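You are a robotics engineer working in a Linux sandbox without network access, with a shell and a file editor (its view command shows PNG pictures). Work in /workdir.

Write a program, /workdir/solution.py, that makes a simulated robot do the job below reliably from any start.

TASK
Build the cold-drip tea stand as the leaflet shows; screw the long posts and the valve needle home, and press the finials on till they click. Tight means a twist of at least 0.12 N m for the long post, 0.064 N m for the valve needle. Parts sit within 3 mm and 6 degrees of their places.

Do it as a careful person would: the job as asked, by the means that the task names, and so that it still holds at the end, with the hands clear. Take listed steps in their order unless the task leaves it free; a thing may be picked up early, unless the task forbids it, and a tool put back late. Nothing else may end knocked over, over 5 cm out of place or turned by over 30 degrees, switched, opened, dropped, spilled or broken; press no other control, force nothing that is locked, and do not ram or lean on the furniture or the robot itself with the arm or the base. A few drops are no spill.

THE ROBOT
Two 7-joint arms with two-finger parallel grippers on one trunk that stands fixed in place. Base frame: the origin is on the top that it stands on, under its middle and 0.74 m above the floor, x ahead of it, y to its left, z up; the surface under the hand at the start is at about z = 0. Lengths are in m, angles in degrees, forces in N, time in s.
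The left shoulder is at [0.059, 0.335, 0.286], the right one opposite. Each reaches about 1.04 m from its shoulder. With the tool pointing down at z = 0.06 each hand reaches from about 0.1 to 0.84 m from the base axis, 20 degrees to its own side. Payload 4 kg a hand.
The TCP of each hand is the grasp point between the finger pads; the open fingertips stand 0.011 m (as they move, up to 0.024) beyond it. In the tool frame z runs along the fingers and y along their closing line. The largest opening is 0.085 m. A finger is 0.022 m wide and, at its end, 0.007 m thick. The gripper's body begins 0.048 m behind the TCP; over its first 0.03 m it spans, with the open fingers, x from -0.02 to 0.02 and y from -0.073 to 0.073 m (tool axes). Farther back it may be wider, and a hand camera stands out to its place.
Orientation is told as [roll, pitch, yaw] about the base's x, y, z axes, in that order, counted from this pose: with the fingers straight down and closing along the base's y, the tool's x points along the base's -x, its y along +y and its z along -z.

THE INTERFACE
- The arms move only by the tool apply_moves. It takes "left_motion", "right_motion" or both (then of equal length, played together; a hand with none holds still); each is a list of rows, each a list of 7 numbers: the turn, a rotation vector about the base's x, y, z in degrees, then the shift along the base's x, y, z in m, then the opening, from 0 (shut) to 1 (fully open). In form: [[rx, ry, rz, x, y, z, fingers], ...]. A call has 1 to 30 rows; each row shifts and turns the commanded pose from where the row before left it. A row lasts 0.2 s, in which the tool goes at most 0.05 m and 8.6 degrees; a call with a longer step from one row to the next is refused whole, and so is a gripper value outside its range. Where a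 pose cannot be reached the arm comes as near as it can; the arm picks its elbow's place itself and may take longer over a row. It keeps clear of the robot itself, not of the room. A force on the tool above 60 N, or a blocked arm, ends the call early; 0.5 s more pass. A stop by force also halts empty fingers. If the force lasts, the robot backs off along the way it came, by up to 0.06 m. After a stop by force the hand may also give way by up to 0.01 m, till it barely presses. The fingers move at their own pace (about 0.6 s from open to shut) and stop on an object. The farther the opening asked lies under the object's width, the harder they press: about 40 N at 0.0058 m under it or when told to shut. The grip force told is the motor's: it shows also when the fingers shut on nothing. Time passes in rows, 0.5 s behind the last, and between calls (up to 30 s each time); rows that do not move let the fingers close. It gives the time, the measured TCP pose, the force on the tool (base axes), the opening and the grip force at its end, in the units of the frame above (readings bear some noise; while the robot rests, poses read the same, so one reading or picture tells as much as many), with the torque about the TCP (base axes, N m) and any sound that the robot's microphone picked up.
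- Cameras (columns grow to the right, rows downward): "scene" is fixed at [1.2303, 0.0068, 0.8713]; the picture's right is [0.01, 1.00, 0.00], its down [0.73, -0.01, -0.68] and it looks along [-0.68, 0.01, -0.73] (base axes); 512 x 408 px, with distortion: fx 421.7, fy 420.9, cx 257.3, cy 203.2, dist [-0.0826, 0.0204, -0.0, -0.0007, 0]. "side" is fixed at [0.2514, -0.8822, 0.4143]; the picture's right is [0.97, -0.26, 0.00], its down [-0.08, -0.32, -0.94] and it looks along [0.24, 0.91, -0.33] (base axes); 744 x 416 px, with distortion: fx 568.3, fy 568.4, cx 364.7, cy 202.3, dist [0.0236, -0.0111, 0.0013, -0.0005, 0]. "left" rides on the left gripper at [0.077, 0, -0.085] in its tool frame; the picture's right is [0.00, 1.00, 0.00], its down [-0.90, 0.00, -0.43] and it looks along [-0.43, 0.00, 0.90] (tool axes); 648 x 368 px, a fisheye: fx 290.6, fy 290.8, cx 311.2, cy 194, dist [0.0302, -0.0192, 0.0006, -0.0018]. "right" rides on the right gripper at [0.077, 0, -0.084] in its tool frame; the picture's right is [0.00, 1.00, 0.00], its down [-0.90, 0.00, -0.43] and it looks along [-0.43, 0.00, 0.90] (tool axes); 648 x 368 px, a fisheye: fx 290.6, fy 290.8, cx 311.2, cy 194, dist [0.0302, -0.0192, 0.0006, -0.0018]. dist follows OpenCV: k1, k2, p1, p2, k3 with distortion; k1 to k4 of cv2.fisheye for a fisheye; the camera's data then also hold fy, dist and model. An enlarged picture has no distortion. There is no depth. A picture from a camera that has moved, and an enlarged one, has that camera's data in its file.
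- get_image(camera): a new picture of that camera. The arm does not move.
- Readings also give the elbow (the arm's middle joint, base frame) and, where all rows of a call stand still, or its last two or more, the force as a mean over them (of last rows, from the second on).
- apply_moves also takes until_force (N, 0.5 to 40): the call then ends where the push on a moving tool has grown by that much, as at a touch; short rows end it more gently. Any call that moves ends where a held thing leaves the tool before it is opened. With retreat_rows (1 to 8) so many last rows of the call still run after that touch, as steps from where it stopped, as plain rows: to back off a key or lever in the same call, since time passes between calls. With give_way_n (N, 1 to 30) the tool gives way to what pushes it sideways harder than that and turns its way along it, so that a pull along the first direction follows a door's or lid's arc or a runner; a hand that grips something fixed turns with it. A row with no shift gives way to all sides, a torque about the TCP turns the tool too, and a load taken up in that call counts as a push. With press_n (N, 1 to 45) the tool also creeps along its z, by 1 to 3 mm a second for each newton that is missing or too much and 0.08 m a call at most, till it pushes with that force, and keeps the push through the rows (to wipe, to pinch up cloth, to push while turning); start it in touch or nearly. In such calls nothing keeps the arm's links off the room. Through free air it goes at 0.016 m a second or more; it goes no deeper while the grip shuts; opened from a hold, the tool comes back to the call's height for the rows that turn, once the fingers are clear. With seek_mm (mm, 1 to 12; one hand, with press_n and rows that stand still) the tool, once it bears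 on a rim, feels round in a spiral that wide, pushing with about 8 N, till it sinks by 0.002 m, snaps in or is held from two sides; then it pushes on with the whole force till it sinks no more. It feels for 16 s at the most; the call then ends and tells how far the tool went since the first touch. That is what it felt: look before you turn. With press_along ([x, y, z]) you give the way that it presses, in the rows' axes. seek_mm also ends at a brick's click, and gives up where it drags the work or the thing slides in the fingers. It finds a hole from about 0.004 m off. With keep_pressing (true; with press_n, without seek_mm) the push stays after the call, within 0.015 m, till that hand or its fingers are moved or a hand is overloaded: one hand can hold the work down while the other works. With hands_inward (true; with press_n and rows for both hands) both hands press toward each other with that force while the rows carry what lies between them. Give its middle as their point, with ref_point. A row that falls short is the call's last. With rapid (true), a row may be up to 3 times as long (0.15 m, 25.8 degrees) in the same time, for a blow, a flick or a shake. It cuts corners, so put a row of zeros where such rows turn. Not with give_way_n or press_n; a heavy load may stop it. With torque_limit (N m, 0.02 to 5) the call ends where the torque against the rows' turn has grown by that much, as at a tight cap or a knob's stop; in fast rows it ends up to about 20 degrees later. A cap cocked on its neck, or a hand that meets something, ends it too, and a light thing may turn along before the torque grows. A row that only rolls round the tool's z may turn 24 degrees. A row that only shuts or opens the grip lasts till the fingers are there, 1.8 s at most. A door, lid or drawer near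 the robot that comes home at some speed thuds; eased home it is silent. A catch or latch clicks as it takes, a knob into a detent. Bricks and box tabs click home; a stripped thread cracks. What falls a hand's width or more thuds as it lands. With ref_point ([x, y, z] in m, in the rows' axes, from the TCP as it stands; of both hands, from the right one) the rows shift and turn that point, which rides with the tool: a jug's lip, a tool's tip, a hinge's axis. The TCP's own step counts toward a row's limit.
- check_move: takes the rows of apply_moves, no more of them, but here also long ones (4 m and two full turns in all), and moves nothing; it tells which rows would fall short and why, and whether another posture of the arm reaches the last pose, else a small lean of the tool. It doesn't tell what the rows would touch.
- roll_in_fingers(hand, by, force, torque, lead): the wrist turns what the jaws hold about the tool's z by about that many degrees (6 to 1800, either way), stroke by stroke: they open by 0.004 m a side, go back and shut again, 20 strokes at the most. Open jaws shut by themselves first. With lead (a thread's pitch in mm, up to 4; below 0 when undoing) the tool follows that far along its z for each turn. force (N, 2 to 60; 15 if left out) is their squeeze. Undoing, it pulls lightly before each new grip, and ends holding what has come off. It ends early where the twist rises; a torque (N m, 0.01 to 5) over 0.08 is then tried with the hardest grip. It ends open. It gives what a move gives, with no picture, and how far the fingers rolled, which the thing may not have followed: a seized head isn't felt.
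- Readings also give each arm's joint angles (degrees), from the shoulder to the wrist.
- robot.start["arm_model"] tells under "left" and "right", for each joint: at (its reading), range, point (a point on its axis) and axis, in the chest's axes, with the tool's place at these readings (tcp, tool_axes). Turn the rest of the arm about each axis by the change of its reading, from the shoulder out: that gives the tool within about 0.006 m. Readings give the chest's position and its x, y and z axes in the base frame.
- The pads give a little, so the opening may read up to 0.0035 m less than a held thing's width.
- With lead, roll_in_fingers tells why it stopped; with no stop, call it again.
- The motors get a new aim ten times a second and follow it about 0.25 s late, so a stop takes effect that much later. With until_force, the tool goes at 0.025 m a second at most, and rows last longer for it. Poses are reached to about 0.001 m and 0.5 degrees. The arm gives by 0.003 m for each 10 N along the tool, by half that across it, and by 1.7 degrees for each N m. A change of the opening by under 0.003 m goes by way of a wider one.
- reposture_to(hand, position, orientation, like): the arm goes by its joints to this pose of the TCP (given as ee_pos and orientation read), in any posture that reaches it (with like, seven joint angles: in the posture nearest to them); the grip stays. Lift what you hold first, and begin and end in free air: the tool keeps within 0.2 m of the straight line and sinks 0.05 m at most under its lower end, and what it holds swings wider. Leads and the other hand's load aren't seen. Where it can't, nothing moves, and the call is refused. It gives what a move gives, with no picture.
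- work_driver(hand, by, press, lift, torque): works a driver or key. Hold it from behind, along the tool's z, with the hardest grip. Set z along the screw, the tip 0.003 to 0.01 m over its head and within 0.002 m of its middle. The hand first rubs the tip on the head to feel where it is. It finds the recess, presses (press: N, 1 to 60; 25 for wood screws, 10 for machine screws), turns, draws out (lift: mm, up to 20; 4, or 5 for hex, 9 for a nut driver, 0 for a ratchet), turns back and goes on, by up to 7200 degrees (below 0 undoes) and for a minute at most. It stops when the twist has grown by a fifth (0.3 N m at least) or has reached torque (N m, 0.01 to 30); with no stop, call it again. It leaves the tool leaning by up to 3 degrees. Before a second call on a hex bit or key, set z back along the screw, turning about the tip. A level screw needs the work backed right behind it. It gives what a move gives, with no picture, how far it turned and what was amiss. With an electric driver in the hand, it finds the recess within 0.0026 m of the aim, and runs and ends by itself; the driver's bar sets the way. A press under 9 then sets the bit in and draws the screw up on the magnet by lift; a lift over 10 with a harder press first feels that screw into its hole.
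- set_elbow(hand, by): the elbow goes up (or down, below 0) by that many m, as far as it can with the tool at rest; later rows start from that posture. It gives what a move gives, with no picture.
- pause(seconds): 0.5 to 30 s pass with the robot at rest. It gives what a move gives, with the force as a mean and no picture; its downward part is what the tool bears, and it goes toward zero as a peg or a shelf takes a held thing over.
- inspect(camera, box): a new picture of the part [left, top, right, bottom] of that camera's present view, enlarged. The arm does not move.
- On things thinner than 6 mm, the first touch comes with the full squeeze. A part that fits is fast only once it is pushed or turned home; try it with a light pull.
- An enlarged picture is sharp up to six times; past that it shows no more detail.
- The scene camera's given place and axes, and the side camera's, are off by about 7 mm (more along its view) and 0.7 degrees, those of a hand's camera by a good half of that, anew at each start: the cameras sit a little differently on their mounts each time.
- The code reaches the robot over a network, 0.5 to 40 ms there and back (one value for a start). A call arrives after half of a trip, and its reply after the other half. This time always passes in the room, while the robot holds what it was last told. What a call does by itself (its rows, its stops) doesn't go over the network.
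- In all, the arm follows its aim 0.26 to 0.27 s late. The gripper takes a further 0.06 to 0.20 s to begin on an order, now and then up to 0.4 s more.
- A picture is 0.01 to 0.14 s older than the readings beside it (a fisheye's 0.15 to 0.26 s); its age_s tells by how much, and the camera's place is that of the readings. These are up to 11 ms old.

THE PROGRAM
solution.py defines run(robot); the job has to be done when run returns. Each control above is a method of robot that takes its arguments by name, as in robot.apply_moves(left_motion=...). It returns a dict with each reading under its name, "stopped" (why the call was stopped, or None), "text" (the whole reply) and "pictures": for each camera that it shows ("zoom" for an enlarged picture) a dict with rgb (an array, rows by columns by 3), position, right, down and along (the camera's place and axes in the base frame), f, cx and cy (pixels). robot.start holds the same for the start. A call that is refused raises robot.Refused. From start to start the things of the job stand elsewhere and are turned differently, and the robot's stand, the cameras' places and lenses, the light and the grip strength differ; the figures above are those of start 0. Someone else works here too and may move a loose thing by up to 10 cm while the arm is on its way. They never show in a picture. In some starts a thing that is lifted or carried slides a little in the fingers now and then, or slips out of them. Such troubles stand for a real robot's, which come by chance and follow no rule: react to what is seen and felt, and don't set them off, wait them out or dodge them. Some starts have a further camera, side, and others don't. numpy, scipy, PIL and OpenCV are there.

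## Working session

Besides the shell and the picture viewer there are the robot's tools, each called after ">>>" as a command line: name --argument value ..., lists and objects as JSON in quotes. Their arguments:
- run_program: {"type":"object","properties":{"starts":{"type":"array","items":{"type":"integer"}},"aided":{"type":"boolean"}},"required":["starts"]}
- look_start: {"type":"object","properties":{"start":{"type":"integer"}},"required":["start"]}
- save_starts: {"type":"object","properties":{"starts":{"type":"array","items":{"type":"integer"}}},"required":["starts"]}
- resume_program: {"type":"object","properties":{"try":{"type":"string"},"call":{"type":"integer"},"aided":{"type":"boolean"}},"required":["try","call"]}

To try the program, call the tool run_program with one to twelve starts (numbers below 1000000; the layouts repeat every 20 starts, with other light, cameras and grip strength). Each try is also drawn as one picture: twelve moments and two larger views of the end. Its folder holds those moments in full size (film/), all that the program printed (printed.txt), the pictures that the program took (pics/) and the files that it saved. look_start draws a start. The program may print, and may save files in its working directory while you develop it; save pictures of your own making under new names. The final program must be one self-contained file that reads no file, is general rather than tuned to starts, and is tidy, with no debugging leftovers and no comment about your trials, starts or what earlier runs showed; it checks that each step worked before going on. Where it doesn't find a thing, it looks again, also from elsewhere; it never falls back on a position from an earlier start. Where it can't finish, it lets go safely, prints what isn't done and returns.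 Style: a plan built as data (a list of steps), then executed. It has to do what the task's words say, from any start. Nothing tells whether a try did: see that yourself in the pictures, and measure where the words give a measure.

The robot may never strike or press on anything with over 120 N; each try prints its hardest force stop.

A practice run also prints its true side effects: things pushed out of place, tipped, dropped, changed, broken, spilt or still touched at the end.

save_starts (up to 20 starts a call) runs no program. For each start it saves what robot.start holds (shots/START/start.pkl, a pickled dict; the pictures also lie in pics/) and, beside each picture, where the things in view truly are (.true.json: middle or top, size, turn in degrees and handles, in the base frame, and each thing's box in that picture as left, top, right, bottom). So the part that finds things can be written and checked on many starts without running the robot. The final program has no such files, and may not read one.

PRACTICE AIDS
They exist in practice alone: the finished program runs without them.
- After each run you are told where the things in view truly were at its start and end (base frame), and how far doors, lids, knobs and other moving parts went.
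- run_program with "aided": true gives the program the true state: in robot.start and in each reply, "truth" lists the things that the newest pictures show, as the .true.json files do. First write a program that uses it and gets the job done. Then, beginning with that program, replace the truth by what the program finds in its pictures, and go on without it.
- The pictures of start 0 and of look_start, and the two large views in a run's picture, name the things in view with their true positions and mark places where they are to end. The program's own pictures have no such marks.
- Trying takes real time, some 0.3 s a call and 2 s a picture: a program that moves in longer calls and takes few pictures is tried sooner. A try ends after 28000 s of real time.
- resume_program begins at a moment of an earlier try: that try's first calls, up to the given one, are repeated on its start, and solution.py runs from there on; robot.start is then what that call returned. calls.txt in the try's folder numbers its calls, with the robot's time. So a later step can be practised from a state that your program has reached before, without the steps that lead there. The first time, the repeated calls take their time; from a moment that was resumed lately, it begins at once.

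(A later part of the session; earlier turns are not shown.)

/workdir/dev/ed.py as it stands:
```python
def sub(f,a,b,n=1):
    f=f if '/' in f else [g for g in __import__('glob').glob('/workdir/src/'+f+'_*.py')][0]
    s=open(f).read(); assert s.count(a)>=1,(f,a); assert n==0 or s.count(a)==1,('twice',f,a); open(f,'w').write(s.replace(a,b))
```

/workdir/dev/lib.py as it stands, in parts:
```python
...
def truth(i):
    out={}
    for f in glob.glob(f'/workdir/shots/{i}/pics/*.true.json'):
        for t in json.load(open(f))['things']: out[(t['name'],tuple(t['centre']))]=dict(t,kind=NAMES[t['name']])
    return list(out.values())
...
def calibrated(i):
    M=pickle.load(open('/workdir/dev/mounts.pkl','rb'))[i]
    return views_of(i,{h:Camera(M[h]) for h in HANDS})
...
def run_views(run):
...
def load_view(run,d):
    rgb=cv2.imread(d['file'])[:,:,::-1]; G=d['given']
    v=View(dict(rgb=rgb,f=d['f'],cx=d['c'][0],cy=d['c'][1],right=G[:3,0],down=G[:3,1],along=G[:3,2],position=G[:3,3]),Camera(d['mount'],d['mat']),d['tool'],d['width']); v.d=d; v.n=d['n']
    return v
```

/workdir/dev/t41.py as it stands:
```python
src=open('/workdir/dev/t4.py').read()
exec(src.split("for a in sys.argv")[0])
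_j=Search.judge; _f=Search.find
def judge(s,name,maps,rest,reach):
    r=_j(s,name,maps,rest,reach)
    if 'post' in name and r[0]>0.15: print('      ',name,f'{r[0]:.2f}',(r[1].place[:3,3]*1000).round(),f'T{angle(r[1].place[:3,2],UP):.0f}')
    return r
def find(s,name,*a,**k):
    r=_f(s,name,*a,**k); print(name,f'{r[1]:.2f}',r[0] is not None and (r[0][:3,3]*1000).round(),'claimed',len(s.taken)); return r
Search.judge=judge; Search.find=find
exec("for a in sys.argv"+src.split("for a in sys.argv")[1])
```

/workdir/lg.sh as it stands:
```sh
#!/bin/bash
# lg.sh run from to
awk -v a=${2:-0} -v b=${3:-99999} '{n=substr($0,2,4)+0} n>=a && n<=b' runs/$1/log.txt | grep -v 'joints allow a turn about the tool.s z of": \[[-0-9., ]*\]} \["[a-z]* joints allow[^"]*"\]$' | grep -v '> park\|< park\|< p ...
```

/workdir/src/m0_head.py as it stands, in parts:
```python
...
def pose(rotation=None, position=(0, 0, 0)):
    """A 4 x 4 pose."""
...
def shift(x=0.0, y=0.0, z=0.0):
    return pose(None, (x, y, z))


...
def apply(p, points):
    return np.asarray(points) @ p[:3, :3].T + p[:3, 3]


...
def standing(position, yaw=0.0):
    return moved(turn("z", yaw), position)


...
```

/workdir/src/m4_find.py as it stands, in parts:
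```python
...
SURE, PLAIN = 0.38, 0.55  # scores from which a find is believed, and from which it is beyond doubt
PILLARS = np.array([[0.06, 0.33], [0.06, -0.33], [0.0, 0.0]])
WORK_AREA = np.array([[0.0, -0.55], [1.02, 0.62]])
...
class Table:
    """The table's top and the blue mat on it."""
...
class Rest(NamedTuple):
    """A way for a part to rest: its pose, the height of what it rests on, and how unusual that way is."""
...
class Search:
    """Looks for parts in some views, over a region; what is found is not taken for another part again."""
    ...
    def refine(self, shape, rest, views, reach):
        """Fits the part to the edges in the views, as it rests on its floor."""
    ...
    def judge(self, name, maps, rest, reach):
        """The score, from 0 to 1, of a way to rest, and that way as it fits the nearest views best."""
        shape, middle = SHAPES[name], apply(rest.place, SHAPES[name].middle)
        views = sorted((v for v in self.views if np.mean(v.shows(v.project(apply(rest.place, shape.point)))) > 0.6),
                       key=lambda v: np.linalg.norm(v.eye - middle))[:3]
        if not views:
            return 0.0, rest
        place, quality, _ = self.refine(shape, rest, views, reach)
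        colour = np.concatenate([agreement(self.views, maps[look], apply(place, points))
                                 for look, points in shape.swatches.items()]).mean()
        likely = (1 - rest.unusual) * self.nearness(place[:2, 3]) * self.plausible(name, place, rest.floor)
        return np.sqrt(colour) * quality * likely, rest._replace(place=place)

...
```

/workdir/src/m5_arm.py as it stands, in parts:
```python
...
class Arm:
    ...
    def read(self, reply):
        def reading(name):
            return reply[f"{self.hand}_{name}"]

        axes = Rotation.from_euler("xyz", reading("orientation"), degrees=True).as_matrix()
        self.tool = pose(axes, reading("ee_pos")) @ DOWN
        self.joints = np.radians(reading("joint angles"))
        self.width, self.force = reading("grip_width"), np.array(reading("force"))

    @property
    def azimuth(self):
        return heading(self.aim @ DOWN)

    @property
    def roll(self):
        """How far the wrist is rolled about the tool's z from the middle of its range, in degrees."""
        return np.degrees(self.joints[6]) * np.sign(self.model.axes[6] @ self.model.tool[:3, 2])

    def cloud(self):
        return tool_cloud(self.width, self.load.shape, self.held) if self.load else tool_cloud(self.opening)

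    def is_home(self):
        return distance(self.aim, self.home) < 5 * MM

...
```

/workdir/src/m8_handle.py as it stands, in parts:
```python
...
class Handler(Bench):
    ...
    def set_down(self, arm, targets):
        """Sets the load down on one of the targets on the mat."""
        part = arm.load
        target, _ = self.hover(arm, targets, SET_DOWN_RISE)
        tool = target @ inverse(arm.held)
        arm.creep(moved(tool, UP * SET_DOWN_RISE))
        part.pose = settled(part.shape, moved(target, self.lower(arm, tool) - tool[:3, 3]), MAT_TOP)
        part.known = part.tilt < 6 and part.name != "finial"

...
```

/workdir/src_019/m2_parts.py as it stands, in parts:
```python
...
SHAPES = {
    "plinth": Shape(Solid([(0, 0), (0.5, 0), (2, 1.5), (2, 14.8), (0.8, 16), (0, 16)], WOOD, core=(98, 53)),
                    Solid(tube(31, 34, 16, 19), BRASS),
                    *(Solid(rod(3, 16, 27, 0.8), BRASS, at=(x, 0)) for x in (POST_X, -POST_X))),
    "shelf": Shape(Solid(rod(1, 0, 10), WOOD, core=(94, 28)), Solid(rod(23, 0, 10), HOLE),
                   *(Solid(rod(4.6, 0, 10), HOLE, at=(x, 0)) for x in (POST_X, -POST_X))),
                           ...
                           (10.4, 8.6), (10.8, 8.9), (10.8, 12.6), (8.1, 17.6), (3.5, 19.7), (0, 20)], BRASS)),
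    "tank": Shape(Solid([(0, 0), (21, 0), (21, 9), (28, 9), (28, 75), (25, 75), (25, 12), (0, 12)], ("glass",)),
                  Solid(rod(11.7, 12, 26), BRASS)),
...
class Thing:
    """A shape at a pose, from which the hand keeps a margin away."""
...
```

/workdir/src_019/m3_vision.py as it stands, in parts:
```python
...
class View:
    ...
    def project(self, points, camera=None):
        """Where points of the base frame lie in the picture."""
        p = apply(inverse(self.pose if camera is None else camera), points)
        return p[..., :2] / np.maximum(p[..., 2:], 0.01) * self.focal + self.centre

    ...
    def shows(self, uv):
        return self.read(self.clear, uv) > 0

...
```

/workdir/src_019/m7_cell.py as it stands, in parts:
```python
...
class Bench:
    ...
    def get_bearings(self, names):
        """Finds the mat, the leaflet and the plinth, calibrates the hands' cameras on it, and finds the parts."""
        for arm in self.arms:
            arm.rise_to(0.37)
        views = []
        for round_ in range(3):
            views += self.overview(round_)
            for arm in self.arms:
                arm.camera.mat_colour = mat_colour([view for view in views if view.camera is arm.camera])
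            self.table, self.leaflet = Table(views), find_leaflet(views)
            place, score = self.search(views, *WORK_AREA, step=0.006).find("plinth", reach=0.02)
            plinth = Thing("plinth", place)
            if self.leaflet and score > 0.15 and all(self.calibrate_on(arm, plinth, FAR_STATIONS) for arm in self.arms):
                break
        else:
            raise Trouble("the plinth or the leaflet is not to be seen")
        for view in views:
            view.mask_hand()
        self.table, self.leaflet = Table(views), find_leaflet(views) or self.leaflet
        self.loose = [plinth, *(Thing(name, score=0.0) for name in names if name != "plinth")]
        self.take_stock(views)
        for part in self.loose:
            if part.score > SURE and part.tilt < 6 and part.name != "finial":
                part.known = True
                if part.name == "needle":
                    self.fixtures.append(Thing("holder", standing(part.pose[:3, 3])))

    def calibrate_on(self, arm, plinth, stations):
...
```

```bash
cd /workdir && python3 - <<'E'
exec(open('/workdir/dev/ed.py').read())
sub('m4','''        place, quality, _ = self.refine(shape, rest, views, reach)
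''','''        place, quality, _ = self.refine(shape, rest, views, reach)
        if name in LOOKALIKES and quality > SURE:
            quality *= self.refine(SHAPES[LOOKALIKES[name]], rest._replace(place=place), views, reach / 4).quality < quality
''')
sub('m4','''PILLARS =''','''LOOKALIKES = {"short post": "long post"}  # a part, and the larger one on which its shape fits too
PILLARS =''')
sub('m2','("glass",)),','("glass", "steel")),')
sub('m7','''            if part.score > SURE and part.tilt < 6 and part.name != "finial":
                part.known = True
                if part.name == "needle":
                    self.fixtures.append(Thing("holder", standing(part.pose[:3, 3])))
''','''            part.known = part.score > SURE and part.stands_plainly
            if part.known and part.name == "needle":
                self.fixtures.append(Thing("holder", standing(part.pose[:3, 3])))
''')
sub('m8','''        part.known = part.tilt < 6 and part.name != "finial"''','''        part.known = part.stands_plainly''')
sub('m2','''    @property
    def width(self):''','''    @property
    def stands_plainly(self):
        """Whether it is upright, and of a shape that shows this from afar."""
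        return self.tilt < 6 and self.name != "finial"

    @property
    def width(self):''')
E
(OMP_NUM_THREADS=1 python3 dev/t4.py 019_start141 019_start143 019_start146 019_start147 019_start148 019_start151 019_start153 019_start155 019_start159 018_start124 018_start125 018_start129 018_start130 0 2  > /tmp/a.txt 2>&1 &  OMP_NUM_THREADS=1 python3 dev/t4.py 1 3 4 5 6 7 8 9 10 11 12 13 14 15 16 17 18 19 > /tmp/b.txt 2>&1; wait); cat /tmp/a.txt /tmp/b.txt
```

```text
1: [short post e18 T88/61 s0.26] [finial e3 T0/94 s0.57] | 60 46 34 67 81 60 55 67 46 39 67 39 25 69 51 56 48 27s 162MB
3: [dripper e7 T0/15 s0.46] | 60 57 40 46 83 57 70 62 56 49 57 62 54 73 46 60 58 21s 167MB
6: [dripper e4 T0/0 s0.59] [spreader e4 T0/0 s0.84] [coaster e5 T0/0 s0.75] [tank e17 T27/90 s0.29] [finial e4 T0/0 s0.50] | 63 50 33 59 84 59 75 67 61 46 60 55 46 63 28 49 47 24s 167MB
7: [shelf e14 T0/0 s0.51] [shelf e32 T0/0 s0.29] [coaster e4 T16/21 s0.42] [long post e9 T0/0 s0.36] [short post e8 T0/0 s0.28] | 39 51 29 57 52 50 42 37 36 46 71 40 28 67 43 43 35 30s 167MB
8: [short post e5 T0/0 s0.33] [finial e3 T24/30 s0.55] | 53 60 55 49 72 48 44 72 72 46 54 47 32 53 58 45 54 29s 167MB
11: [shelf e5 T0/0 s0.59] [finial e2 T0/158 s0.59] | 53 70 59 62 53 58 66 70 50 70 82 62 67 71 54 59 53 20s 167MB
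13: [dripper e5 T0/0 s0.73] [beaker e4 T0/0 s0.44] [lid e5 T0/0 s0.54] [strainer e6 T0/0 s0.43] | 54 64 41 73 66 50 61 58 56 44 54 46 44 42 35 68 52 23s 167MB
15: [finial e4 T0/180 s0.65] | 61 83 73 58 77 58 59 71 67 51 79 59 55 61 62 65 61 10s 167MB
19: | 64 68 66 67 81 56 74 71 60 53 60 56 43 53 61 66 46 14s 167MB
4: | 62 65 61 59 76 52 84 72 63 51 65 51 44 58 42 48 48 18s 167MB
5: | 63 75 70 62 60 63 65 62 55 64 65 57 45 26 51 61 49 13s 176MB
9: | 70 63 62 61 71 41 51 78 66 63 54 64 56 68 57 57 55 11s 176MB
10: | 59 65 36 68 74 57 58 72 51 59 59 45 44 68 64 59 57 19s 176MB
0: | 70 61 67 75 73 51 72 59 54 57 60 52 35 64 70 79 67 16s 181MB
2: | 71 78 83 71 69 43 79 81 78 54 67 68 56 55 65 73 58 13s 185MB
1: [finial e3 T0/94 s0.59] | 71 78 75 76 74 47 77 75 71 65 69 69 51 58 63 73 59 13s 150MB
3: | 72 79 79 38 78 46 75 73 68 55 53 66 54 59 58 68 64 17s 157MB
4: [short post e20 T60/90 s0.40] | 63 67 76 66 73 55 84 79 74 61 69 60 39 73 59 66 76 10s 157MB
5: [finial e3 T160/0 s0.61] | 74 75 80 52 74 38 76 67 55 59 66 61 62 21 56 60 72 13s 158MB
6: [tank e7 T89/90 s0.24] | 69 78 75 53 70 48 77 70 59 55 67 65 45 66 23 66 59 16s 158MB
7: | 72 74 76 42 73 43 65 70 68 48 42 66 56 53 55 85 67 17s 160MB
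8: | 72 76 76 84 76 53 76 81 79 64 80 61 66 66 65 71 67 9s 160MB
9: | 71 75 78 68 70 48 58 79 62 67 68 62 60 62 57 83 65 10s 160MB
10: [spreader e7 T0/0 s0.47] [long post e5 T0/0 s0.56] | 52 75 79 50 46 53 60 71 56 58 45 74 59 54 55 62 61 23s 160MB
11: | 66 75 76 69 42 42 76 74 67 54 64 53 53 67 49 62 44 19s 160MB
12: | 65 63 66 70 81 55 77 73 71 61 81 58 48 68 52 41 53 13s 160MB
13: | 69 63 64 49 68 49 74 62 55 54 72 57 48 60 59 71 57 18s 160MB
14: | 72 62 60 58 69 53 53 68 64 46 59 65 47 47 62 60 52 14s 160MB
15: [finial e3 T0/180 s0.68] | 64 55 53 65 75 44 60 77 76 62 84 53 51 61 66 67 65 15s 160MB
16: [short post NONE] | 64 65 69 58 62 44 81 69 75 48 62 52 61 52 62 52 15s 160MB
17: | 72 74 75 50 57 53 75 69 56 57 67 56 55 68 54 73 50 15s 160MB
18: [short post NONE] | 71 77 64 62 69 49 75 79 74 50 77 52 54 67 69 51 16s 161MB
19: [finial e3 T0/158 s0.71] | 69 73 79 79 69 53 79 77 74 57 64 39 33 54 60 71 68 14s 161MB
```

```bash
cd /workdir && OMP_NUM_THREADS=1 python3 dev/t41.py 16 18 | grep "short post" | uniq | tail -40; python3 - <<'E'
exec(open('/workdir/dev/lib.py').read())
for i in (16,18): print([(t['centre'],t['tilt']) for t in truth(i) if t['kind']=='short post'])
E
W=170 ./lg.sh 019_start147 0 56 | grep -v "apply\|fit \|look" | head -60
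```

```text
       short post 0.53 [ 273. -150.   10.] T0
       short post 0.16 [ 169. -142.    5.] T28
short post 0.53 [ 273. -150.   10.] claimed 10
       short post 0.53 [ 273. -150.   10.] T0
       short post 0.16 [ 169. -142.    5.] T28
short post 0.53 [ 273. -150.   10.] claimed 10
       short post 0.53 [ 273. -150.   10.] T0
       short post 0.16 [ 169. -142.    5.] T28
short post 0.53 [ 273. -150.   10.] claimed 12
       short post 0.16 [ 169. -142.    5.] T28
short post 0.16 [ 169. -142.    5.] claimed 13
16: [short post NONE] | 64 65 69 58 62 44 81 69 75 48 62 52 61 52 62 52 16s 151MB
       short post 0.52 [238. -27.  12.] T91
       short post 0.36 [187.  21.  11.] T89
       short post 0.24 [231. -24.   6.] T31
short post 0.52 [238. -27.  12.] claimed 10
       short post 0.52 [238. -27.  12.] T91
       short post 0.36 [187.  21.  11.] T89
       short post 0.24 [231. -24.   6.] T31
short post 0.52 [238. -27.  12.] claimed 10
       short post 0.52 [238. -27.  12.] T91
       short post 0.36 [187.  21.  11.] T89
       short post 0.24 [231. -24.   6.] T31
short post 0.52 [238. -27.  12.] claimed 13
       short post 0.15 [ 155. -212.    6.] T30
short post 0.15 [ 155. -212.    6.] claimed 14
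18: [short post NONE] | 71 77 64 62 69 49 75 79 74 50 77 52 54 67 69 51 14s 157MB
[([0.163, -0.17, 0.044], 0), ([0.275, -0.15, 0.054], 0)]
[([0.208, 0.003, 0.011], 90), ([0.157, -0.175, 0.044], 0)]
[ 0 0.0] > carry_out plinth@0,0
[ 0 0.0] > get_bearings list17
[ 27 40.6] repos R n1 d[0 0 0] -> [ 471.4 -454.4 391.3] [ 0. -0.2 163. ] w85.2 g0 F[ 0.8 -0.1 -0.4] Tz0.05 
[ 36 50.9] < calibrate . [view30,view33,view36] (705.5,14.4,10.0 h40.9) = (702.7,18.0,10.0 h40.8)
[ 36 50.9] mount [ 3.35 3.72 -5.93] [-0.44 -0.33 0.06]
[ 36 50.9] truth stand plinth [-0.7 1. 0.5] yaw 41.0 tilt 0 z [0.01, 0.037]
[ 36 50.9] < calibrate_on left plinth(708.0,21.9,10.0 h40.9)s1.00 [[0.400,-90],[0.290,0],[0.310,90]] = True
[ 39 56.7] repos L n1 d[0 0 0] -> [472.1 454.6 391.7] [ 0.1 0. -162.8] w85.5 g0 F[0.5 0.3 0.2] Tz0.02 
[ 48 66.8] < calibrate . [view42,view45,view48] (700.2,23.0,10.0 h40.8) = (702.0,18.8,10.0 h40.7)
[ 48 66.8] mount [ 0.11 -3.6 -15.58] [-0.36 -0.29 -0.02]
[ 48 66.8] truth stand plinth [-0. 0.2 0.5] yaw 41.0 tilt 0 z [0.01, 0.037]
[ 48 66.8] < calibrate_on right plinth(702.7,18.0,10.0 h40.8)s1.00 [[0.400,-90],[0.290,0],[0.310,90]] = True
[ 48 66.8] > take_stock list6
[ 48 66.8] < take_stock = None cpu10.8
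[ 48 66.8] plinth(702.0,18.8,10.0 h40.7)s1.00 tilt0
[ 48 66.8] long post(251.4,-80.9,10.0 h-0.0)s0.78 tilt0
[ 48 66.8] long post(201.5,-130.0,10.0 h-0.6)s0.66 tilt0
[ 48 66.8] coaster(585.5,-159.0,8.2 z=(0.196,-0.204,0.959) h1.1)s0.62 tilt16
[ 48 66.8] beaker(419.9,84.7,10.0 h0.6)s0.46 tilt0
[ 48 66.8] shelf(371.3,-180.3,20.0 h44.6)s0.71 tilt0
[ 48 66.8] dripper(626.8,402.8,-0.0 h0.5)s0.57 tilt0
[ 48 66.8] strainer(752.8,365.4,-0.0 h-0.3)s0.68 tilt0
[ 48 66.8] spreader(594.3,236.9,10.0 h-0.0)s0.61 tilt0
[ 48 66.8] short post(584.5,67.3,10.0 h-0.3)s0.62 tilt0
[ 48 66.8] short post(375.8,-45.2,10.0 h-0.1)s0.60 tilt0
[ 48 66.8] shelf(433.8,-242.7,20.0 h44.7)s0.80 tilt0
[ 48 66.8] finial(122.2,-171.2,0.0 h-0.0)s0.55 tilt0
[ 48 66.8] finial(109.5,-107.4,0.0 h-0.0)s0.48 tilt0
[ 48 66.8] tank(671.4,195.9,10.0 h0.0)s0.41 tilt0
[ 48 66.8] needle(773.2,225.7,10.1 z=(0.005,-0.022,1.000) h0.0)s0.50 tilt1
[ 48 66.8] lid(831.5,255.9,6.6 z=(0.208,0.195,0.958) h-1.2)s0.71 tilt17
[ 48 66.8] < get_bearings = None cpu21.1
[ 48 66.8] > lay_plinth 
[ 48 66.8] > reposition plinth(702.0,18.8,10.0 h40.7)s1.00 .
[ 48 66.8] < choose_grasp [plinth(702.0,18.8,10.0 h40.7)s1.00] [0,0] list8 0.040 = None
[ 48 66.8] < choose_grasp [plinth(702.0,18.8,10.0 h40.7)s1.00] [5,-5] list8 0.040 = [left,plinth(702.0,18.8,10.0 h40.7)s1.00,Grasp(t5 o85 held(-10.2,0.0,33.9 z=(0.087,0.0
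[ 48 66.8] > pick left plinth(702.0,18.8,10.0 h40.7)s1.00 Grasp(t5 o85 held(-10.2,0.0,33.9 z=(0.087,0.000,-0.996) h180.0))
[ 53 103.0] < confirm left plinth(702.0,18.8,10.0 h40.7)s1.00 = True
[ 53 103.0] truth stand plinth [-0.2 2.3 0.6] yaw 41.0 tilt 0 z [0.01, 0.037]
[ 56 111.0] < reposition TROUBLE it slipped out of the fingers
[ 56 111.0] < lay_plinth TROUBLE it slipped out of the fingers
[ 56 111.0] SAY plinth: it slipped out of the fingers
[ 56 111.0] > lay_plinth 
[ 56 111.0] > take_stock 
 File "solution.py", line 2012, in carry_out
 part = self.fit(self.job) if step.on else self.lay_plinth()
 ~~~~~~~~~~~~~~~^^
 File "solution.py", line 2361, in g
 try: r = f(*a, **kw)
 ~^^^^^^^^^^
 File "solution.py", line 2049, in lay_plinth
 plinth, = self.candidates("plinth")
 ~~~~~~~~~~~~~~~^^^^^^^^^^
 File "solution.py", line 1615, in candidates
 self.take_stock()
 ~~~~~~~~~~~~~~~^^
 File "solution.py", line 2361, in g
 try: r = f(*a, **kw)
 ~^^^^^^^^^^
 File "solution.py", line 1570, in take_stock
```

View /workdir/pics/det7.png

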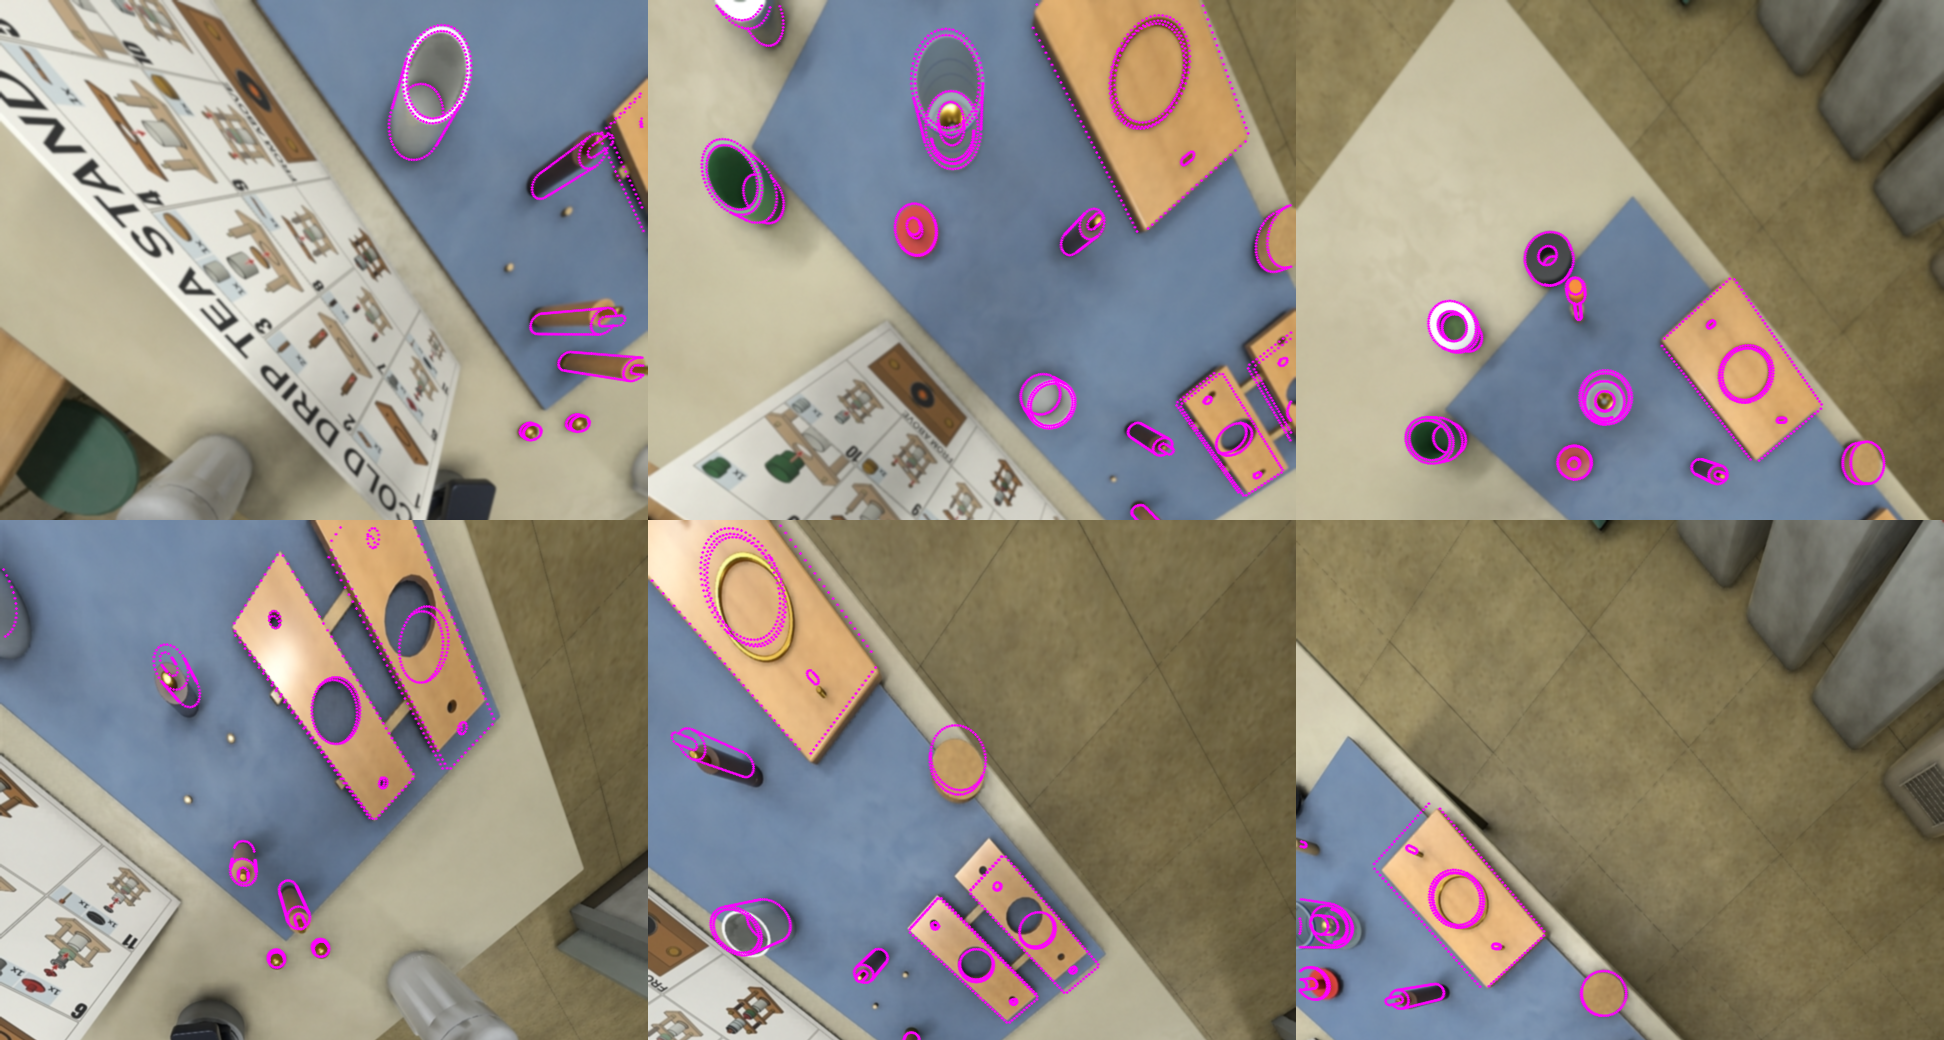

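```bash
cd /workdir && cat > dev/t42.py <<'E'
exec(open('/workdir/dev/lib.py').read())
def check(i,V):
    S=Search(V,Table(V),*WORK_AREA,0.004,[]); out=[]
    for t in truth(i):
        if 'post' in t['kind'] and t['tilt']==0:
            place=shift(*t['centre'][:2],t['foot_top_z'][0]); mid=np.array(t['centre'])
            views=sorted((v for v in V if np.mean(v.shows(v.project(apply(place,SHAPES['short post'].point))))>0.6),key=lambda v:np.linalg.norm(v.eye-mid))[:3]
            if not views: continue
            rest=Rest(place,t['foot_top_z'][0],True,0); a=S.refine(SHAPES['short post'],rest,views,0.012); b=S.refine(SHAPES['long post'],rest._replace(place=a.place),views,0.003)
            out.append(f"{t['kind'][0].upper()}{len(views)} {a.quality:.2f}/{b.quality:.2f}")
    print(i,*sorted(out),sep='  ',flush=True)
for a in sys.argv[1:]:
    if a.isdigit(): check(int(a),calibrated(int(a))[1][:6])
    else:
        D=list(run_views(a).values()); last={d['hand']:d for d in D[:40]}
        check(int(a.split('start')[1])%20,[load_view(a,dict(d,mount=last[d['hand']]['mount'],mat=last[d['hand']]['mat'])) for d in D[:6]])
E
OMP_NUM_THREADS=1 python3 dev/t42.py 019_start141 019_start148 019_start143 019_start153 $(seq 0 19)
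```

```text
1  L3 0.39/0.62  L3 0.39/0.81  S3 0.53/0.20
8  L3 0.47/0.91  L3 0.51/0.82  S3 0.56/0.26  S3 0.62/0.53
3  L3 0.41/0.71  L3 0.45/0.85  S3 0.66/0.32  S3 0.71/0.35
13  L3 0.40/0.71  L3 0.45/0.71  S3 0.52/0.28  S3 0.72/0.32
0  L1 0.46/0.88  L2 0.47/0.73  S2 0.60/0.42  S3 0.79/0.35
1  L1 0.49/0.98  L2 0.53/0.90  S1 0.94/0.38
2  L1 0.65/0.59  L2 0.48/0.98  S2 0.91/0.49  S3 0.98/0.39
3  L1 0.25/0.42  L2 0.52/0.94  S2 0.76/0.42  S3 0.71/0.38
4  L1 0.51/0.98  L2 0.60/0.98  S3 0.79/0.42
5  L1 0.56/1.00  L2 0.52/0.79  S3 0.73/0.35  S3 0.83/0.40
6  L1 0.42/1.00  L2 0.45/0.77
7  L1 0.51/0.98  L2 0.41/0.84  S3 0.74/0.30  S3 0.88/0.43
8  L2 0.44/0.93  L2 0.49/0.95  S2 0.94/0.50  S3 0.79/0.41
9  L1 0.45/0.98  L2 0.48/0.96  S3 0.88/0.44
10  L1 0.24/1.00  L2 0.46/0.71  S2 0.82/0.47
11  L1 0.47/0.98  L2 0.49/0.96  S3 0.70/0.34  S3 0.76/0.38
12  L2 0.42/0.80  L2 0.48/0.90  S2 0.75/0.38  S3 0.72/0.40
13  L1 0.44/0.91  L2 0.37/0.81  S1 0.77/0.32  S3 0.64/0.43
14  L1 0.46/0.94  L2 0.44/0.68  S2 0.53/0.34  S2 0.80/0.43
15  L2 0.45/0.88  L2 0.48/0.89  S2 0.72/0.39  S3 0.63/0.47
16  L1 0.48/0.88  L2 0.44/0.83  S1 0.63/0.78  S2 0.89/0.56
17  L1 0.42/0.98  L2 0.44/0.86  S3 0.76/0.39  S3 0.80/0.45
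18  L1 0.40/0.48  L2 0.54/0.94  S1 0.67/0.70
19  L1 0.50/1.00  L2 0.54/0.91  S2 0.96/0.56
```

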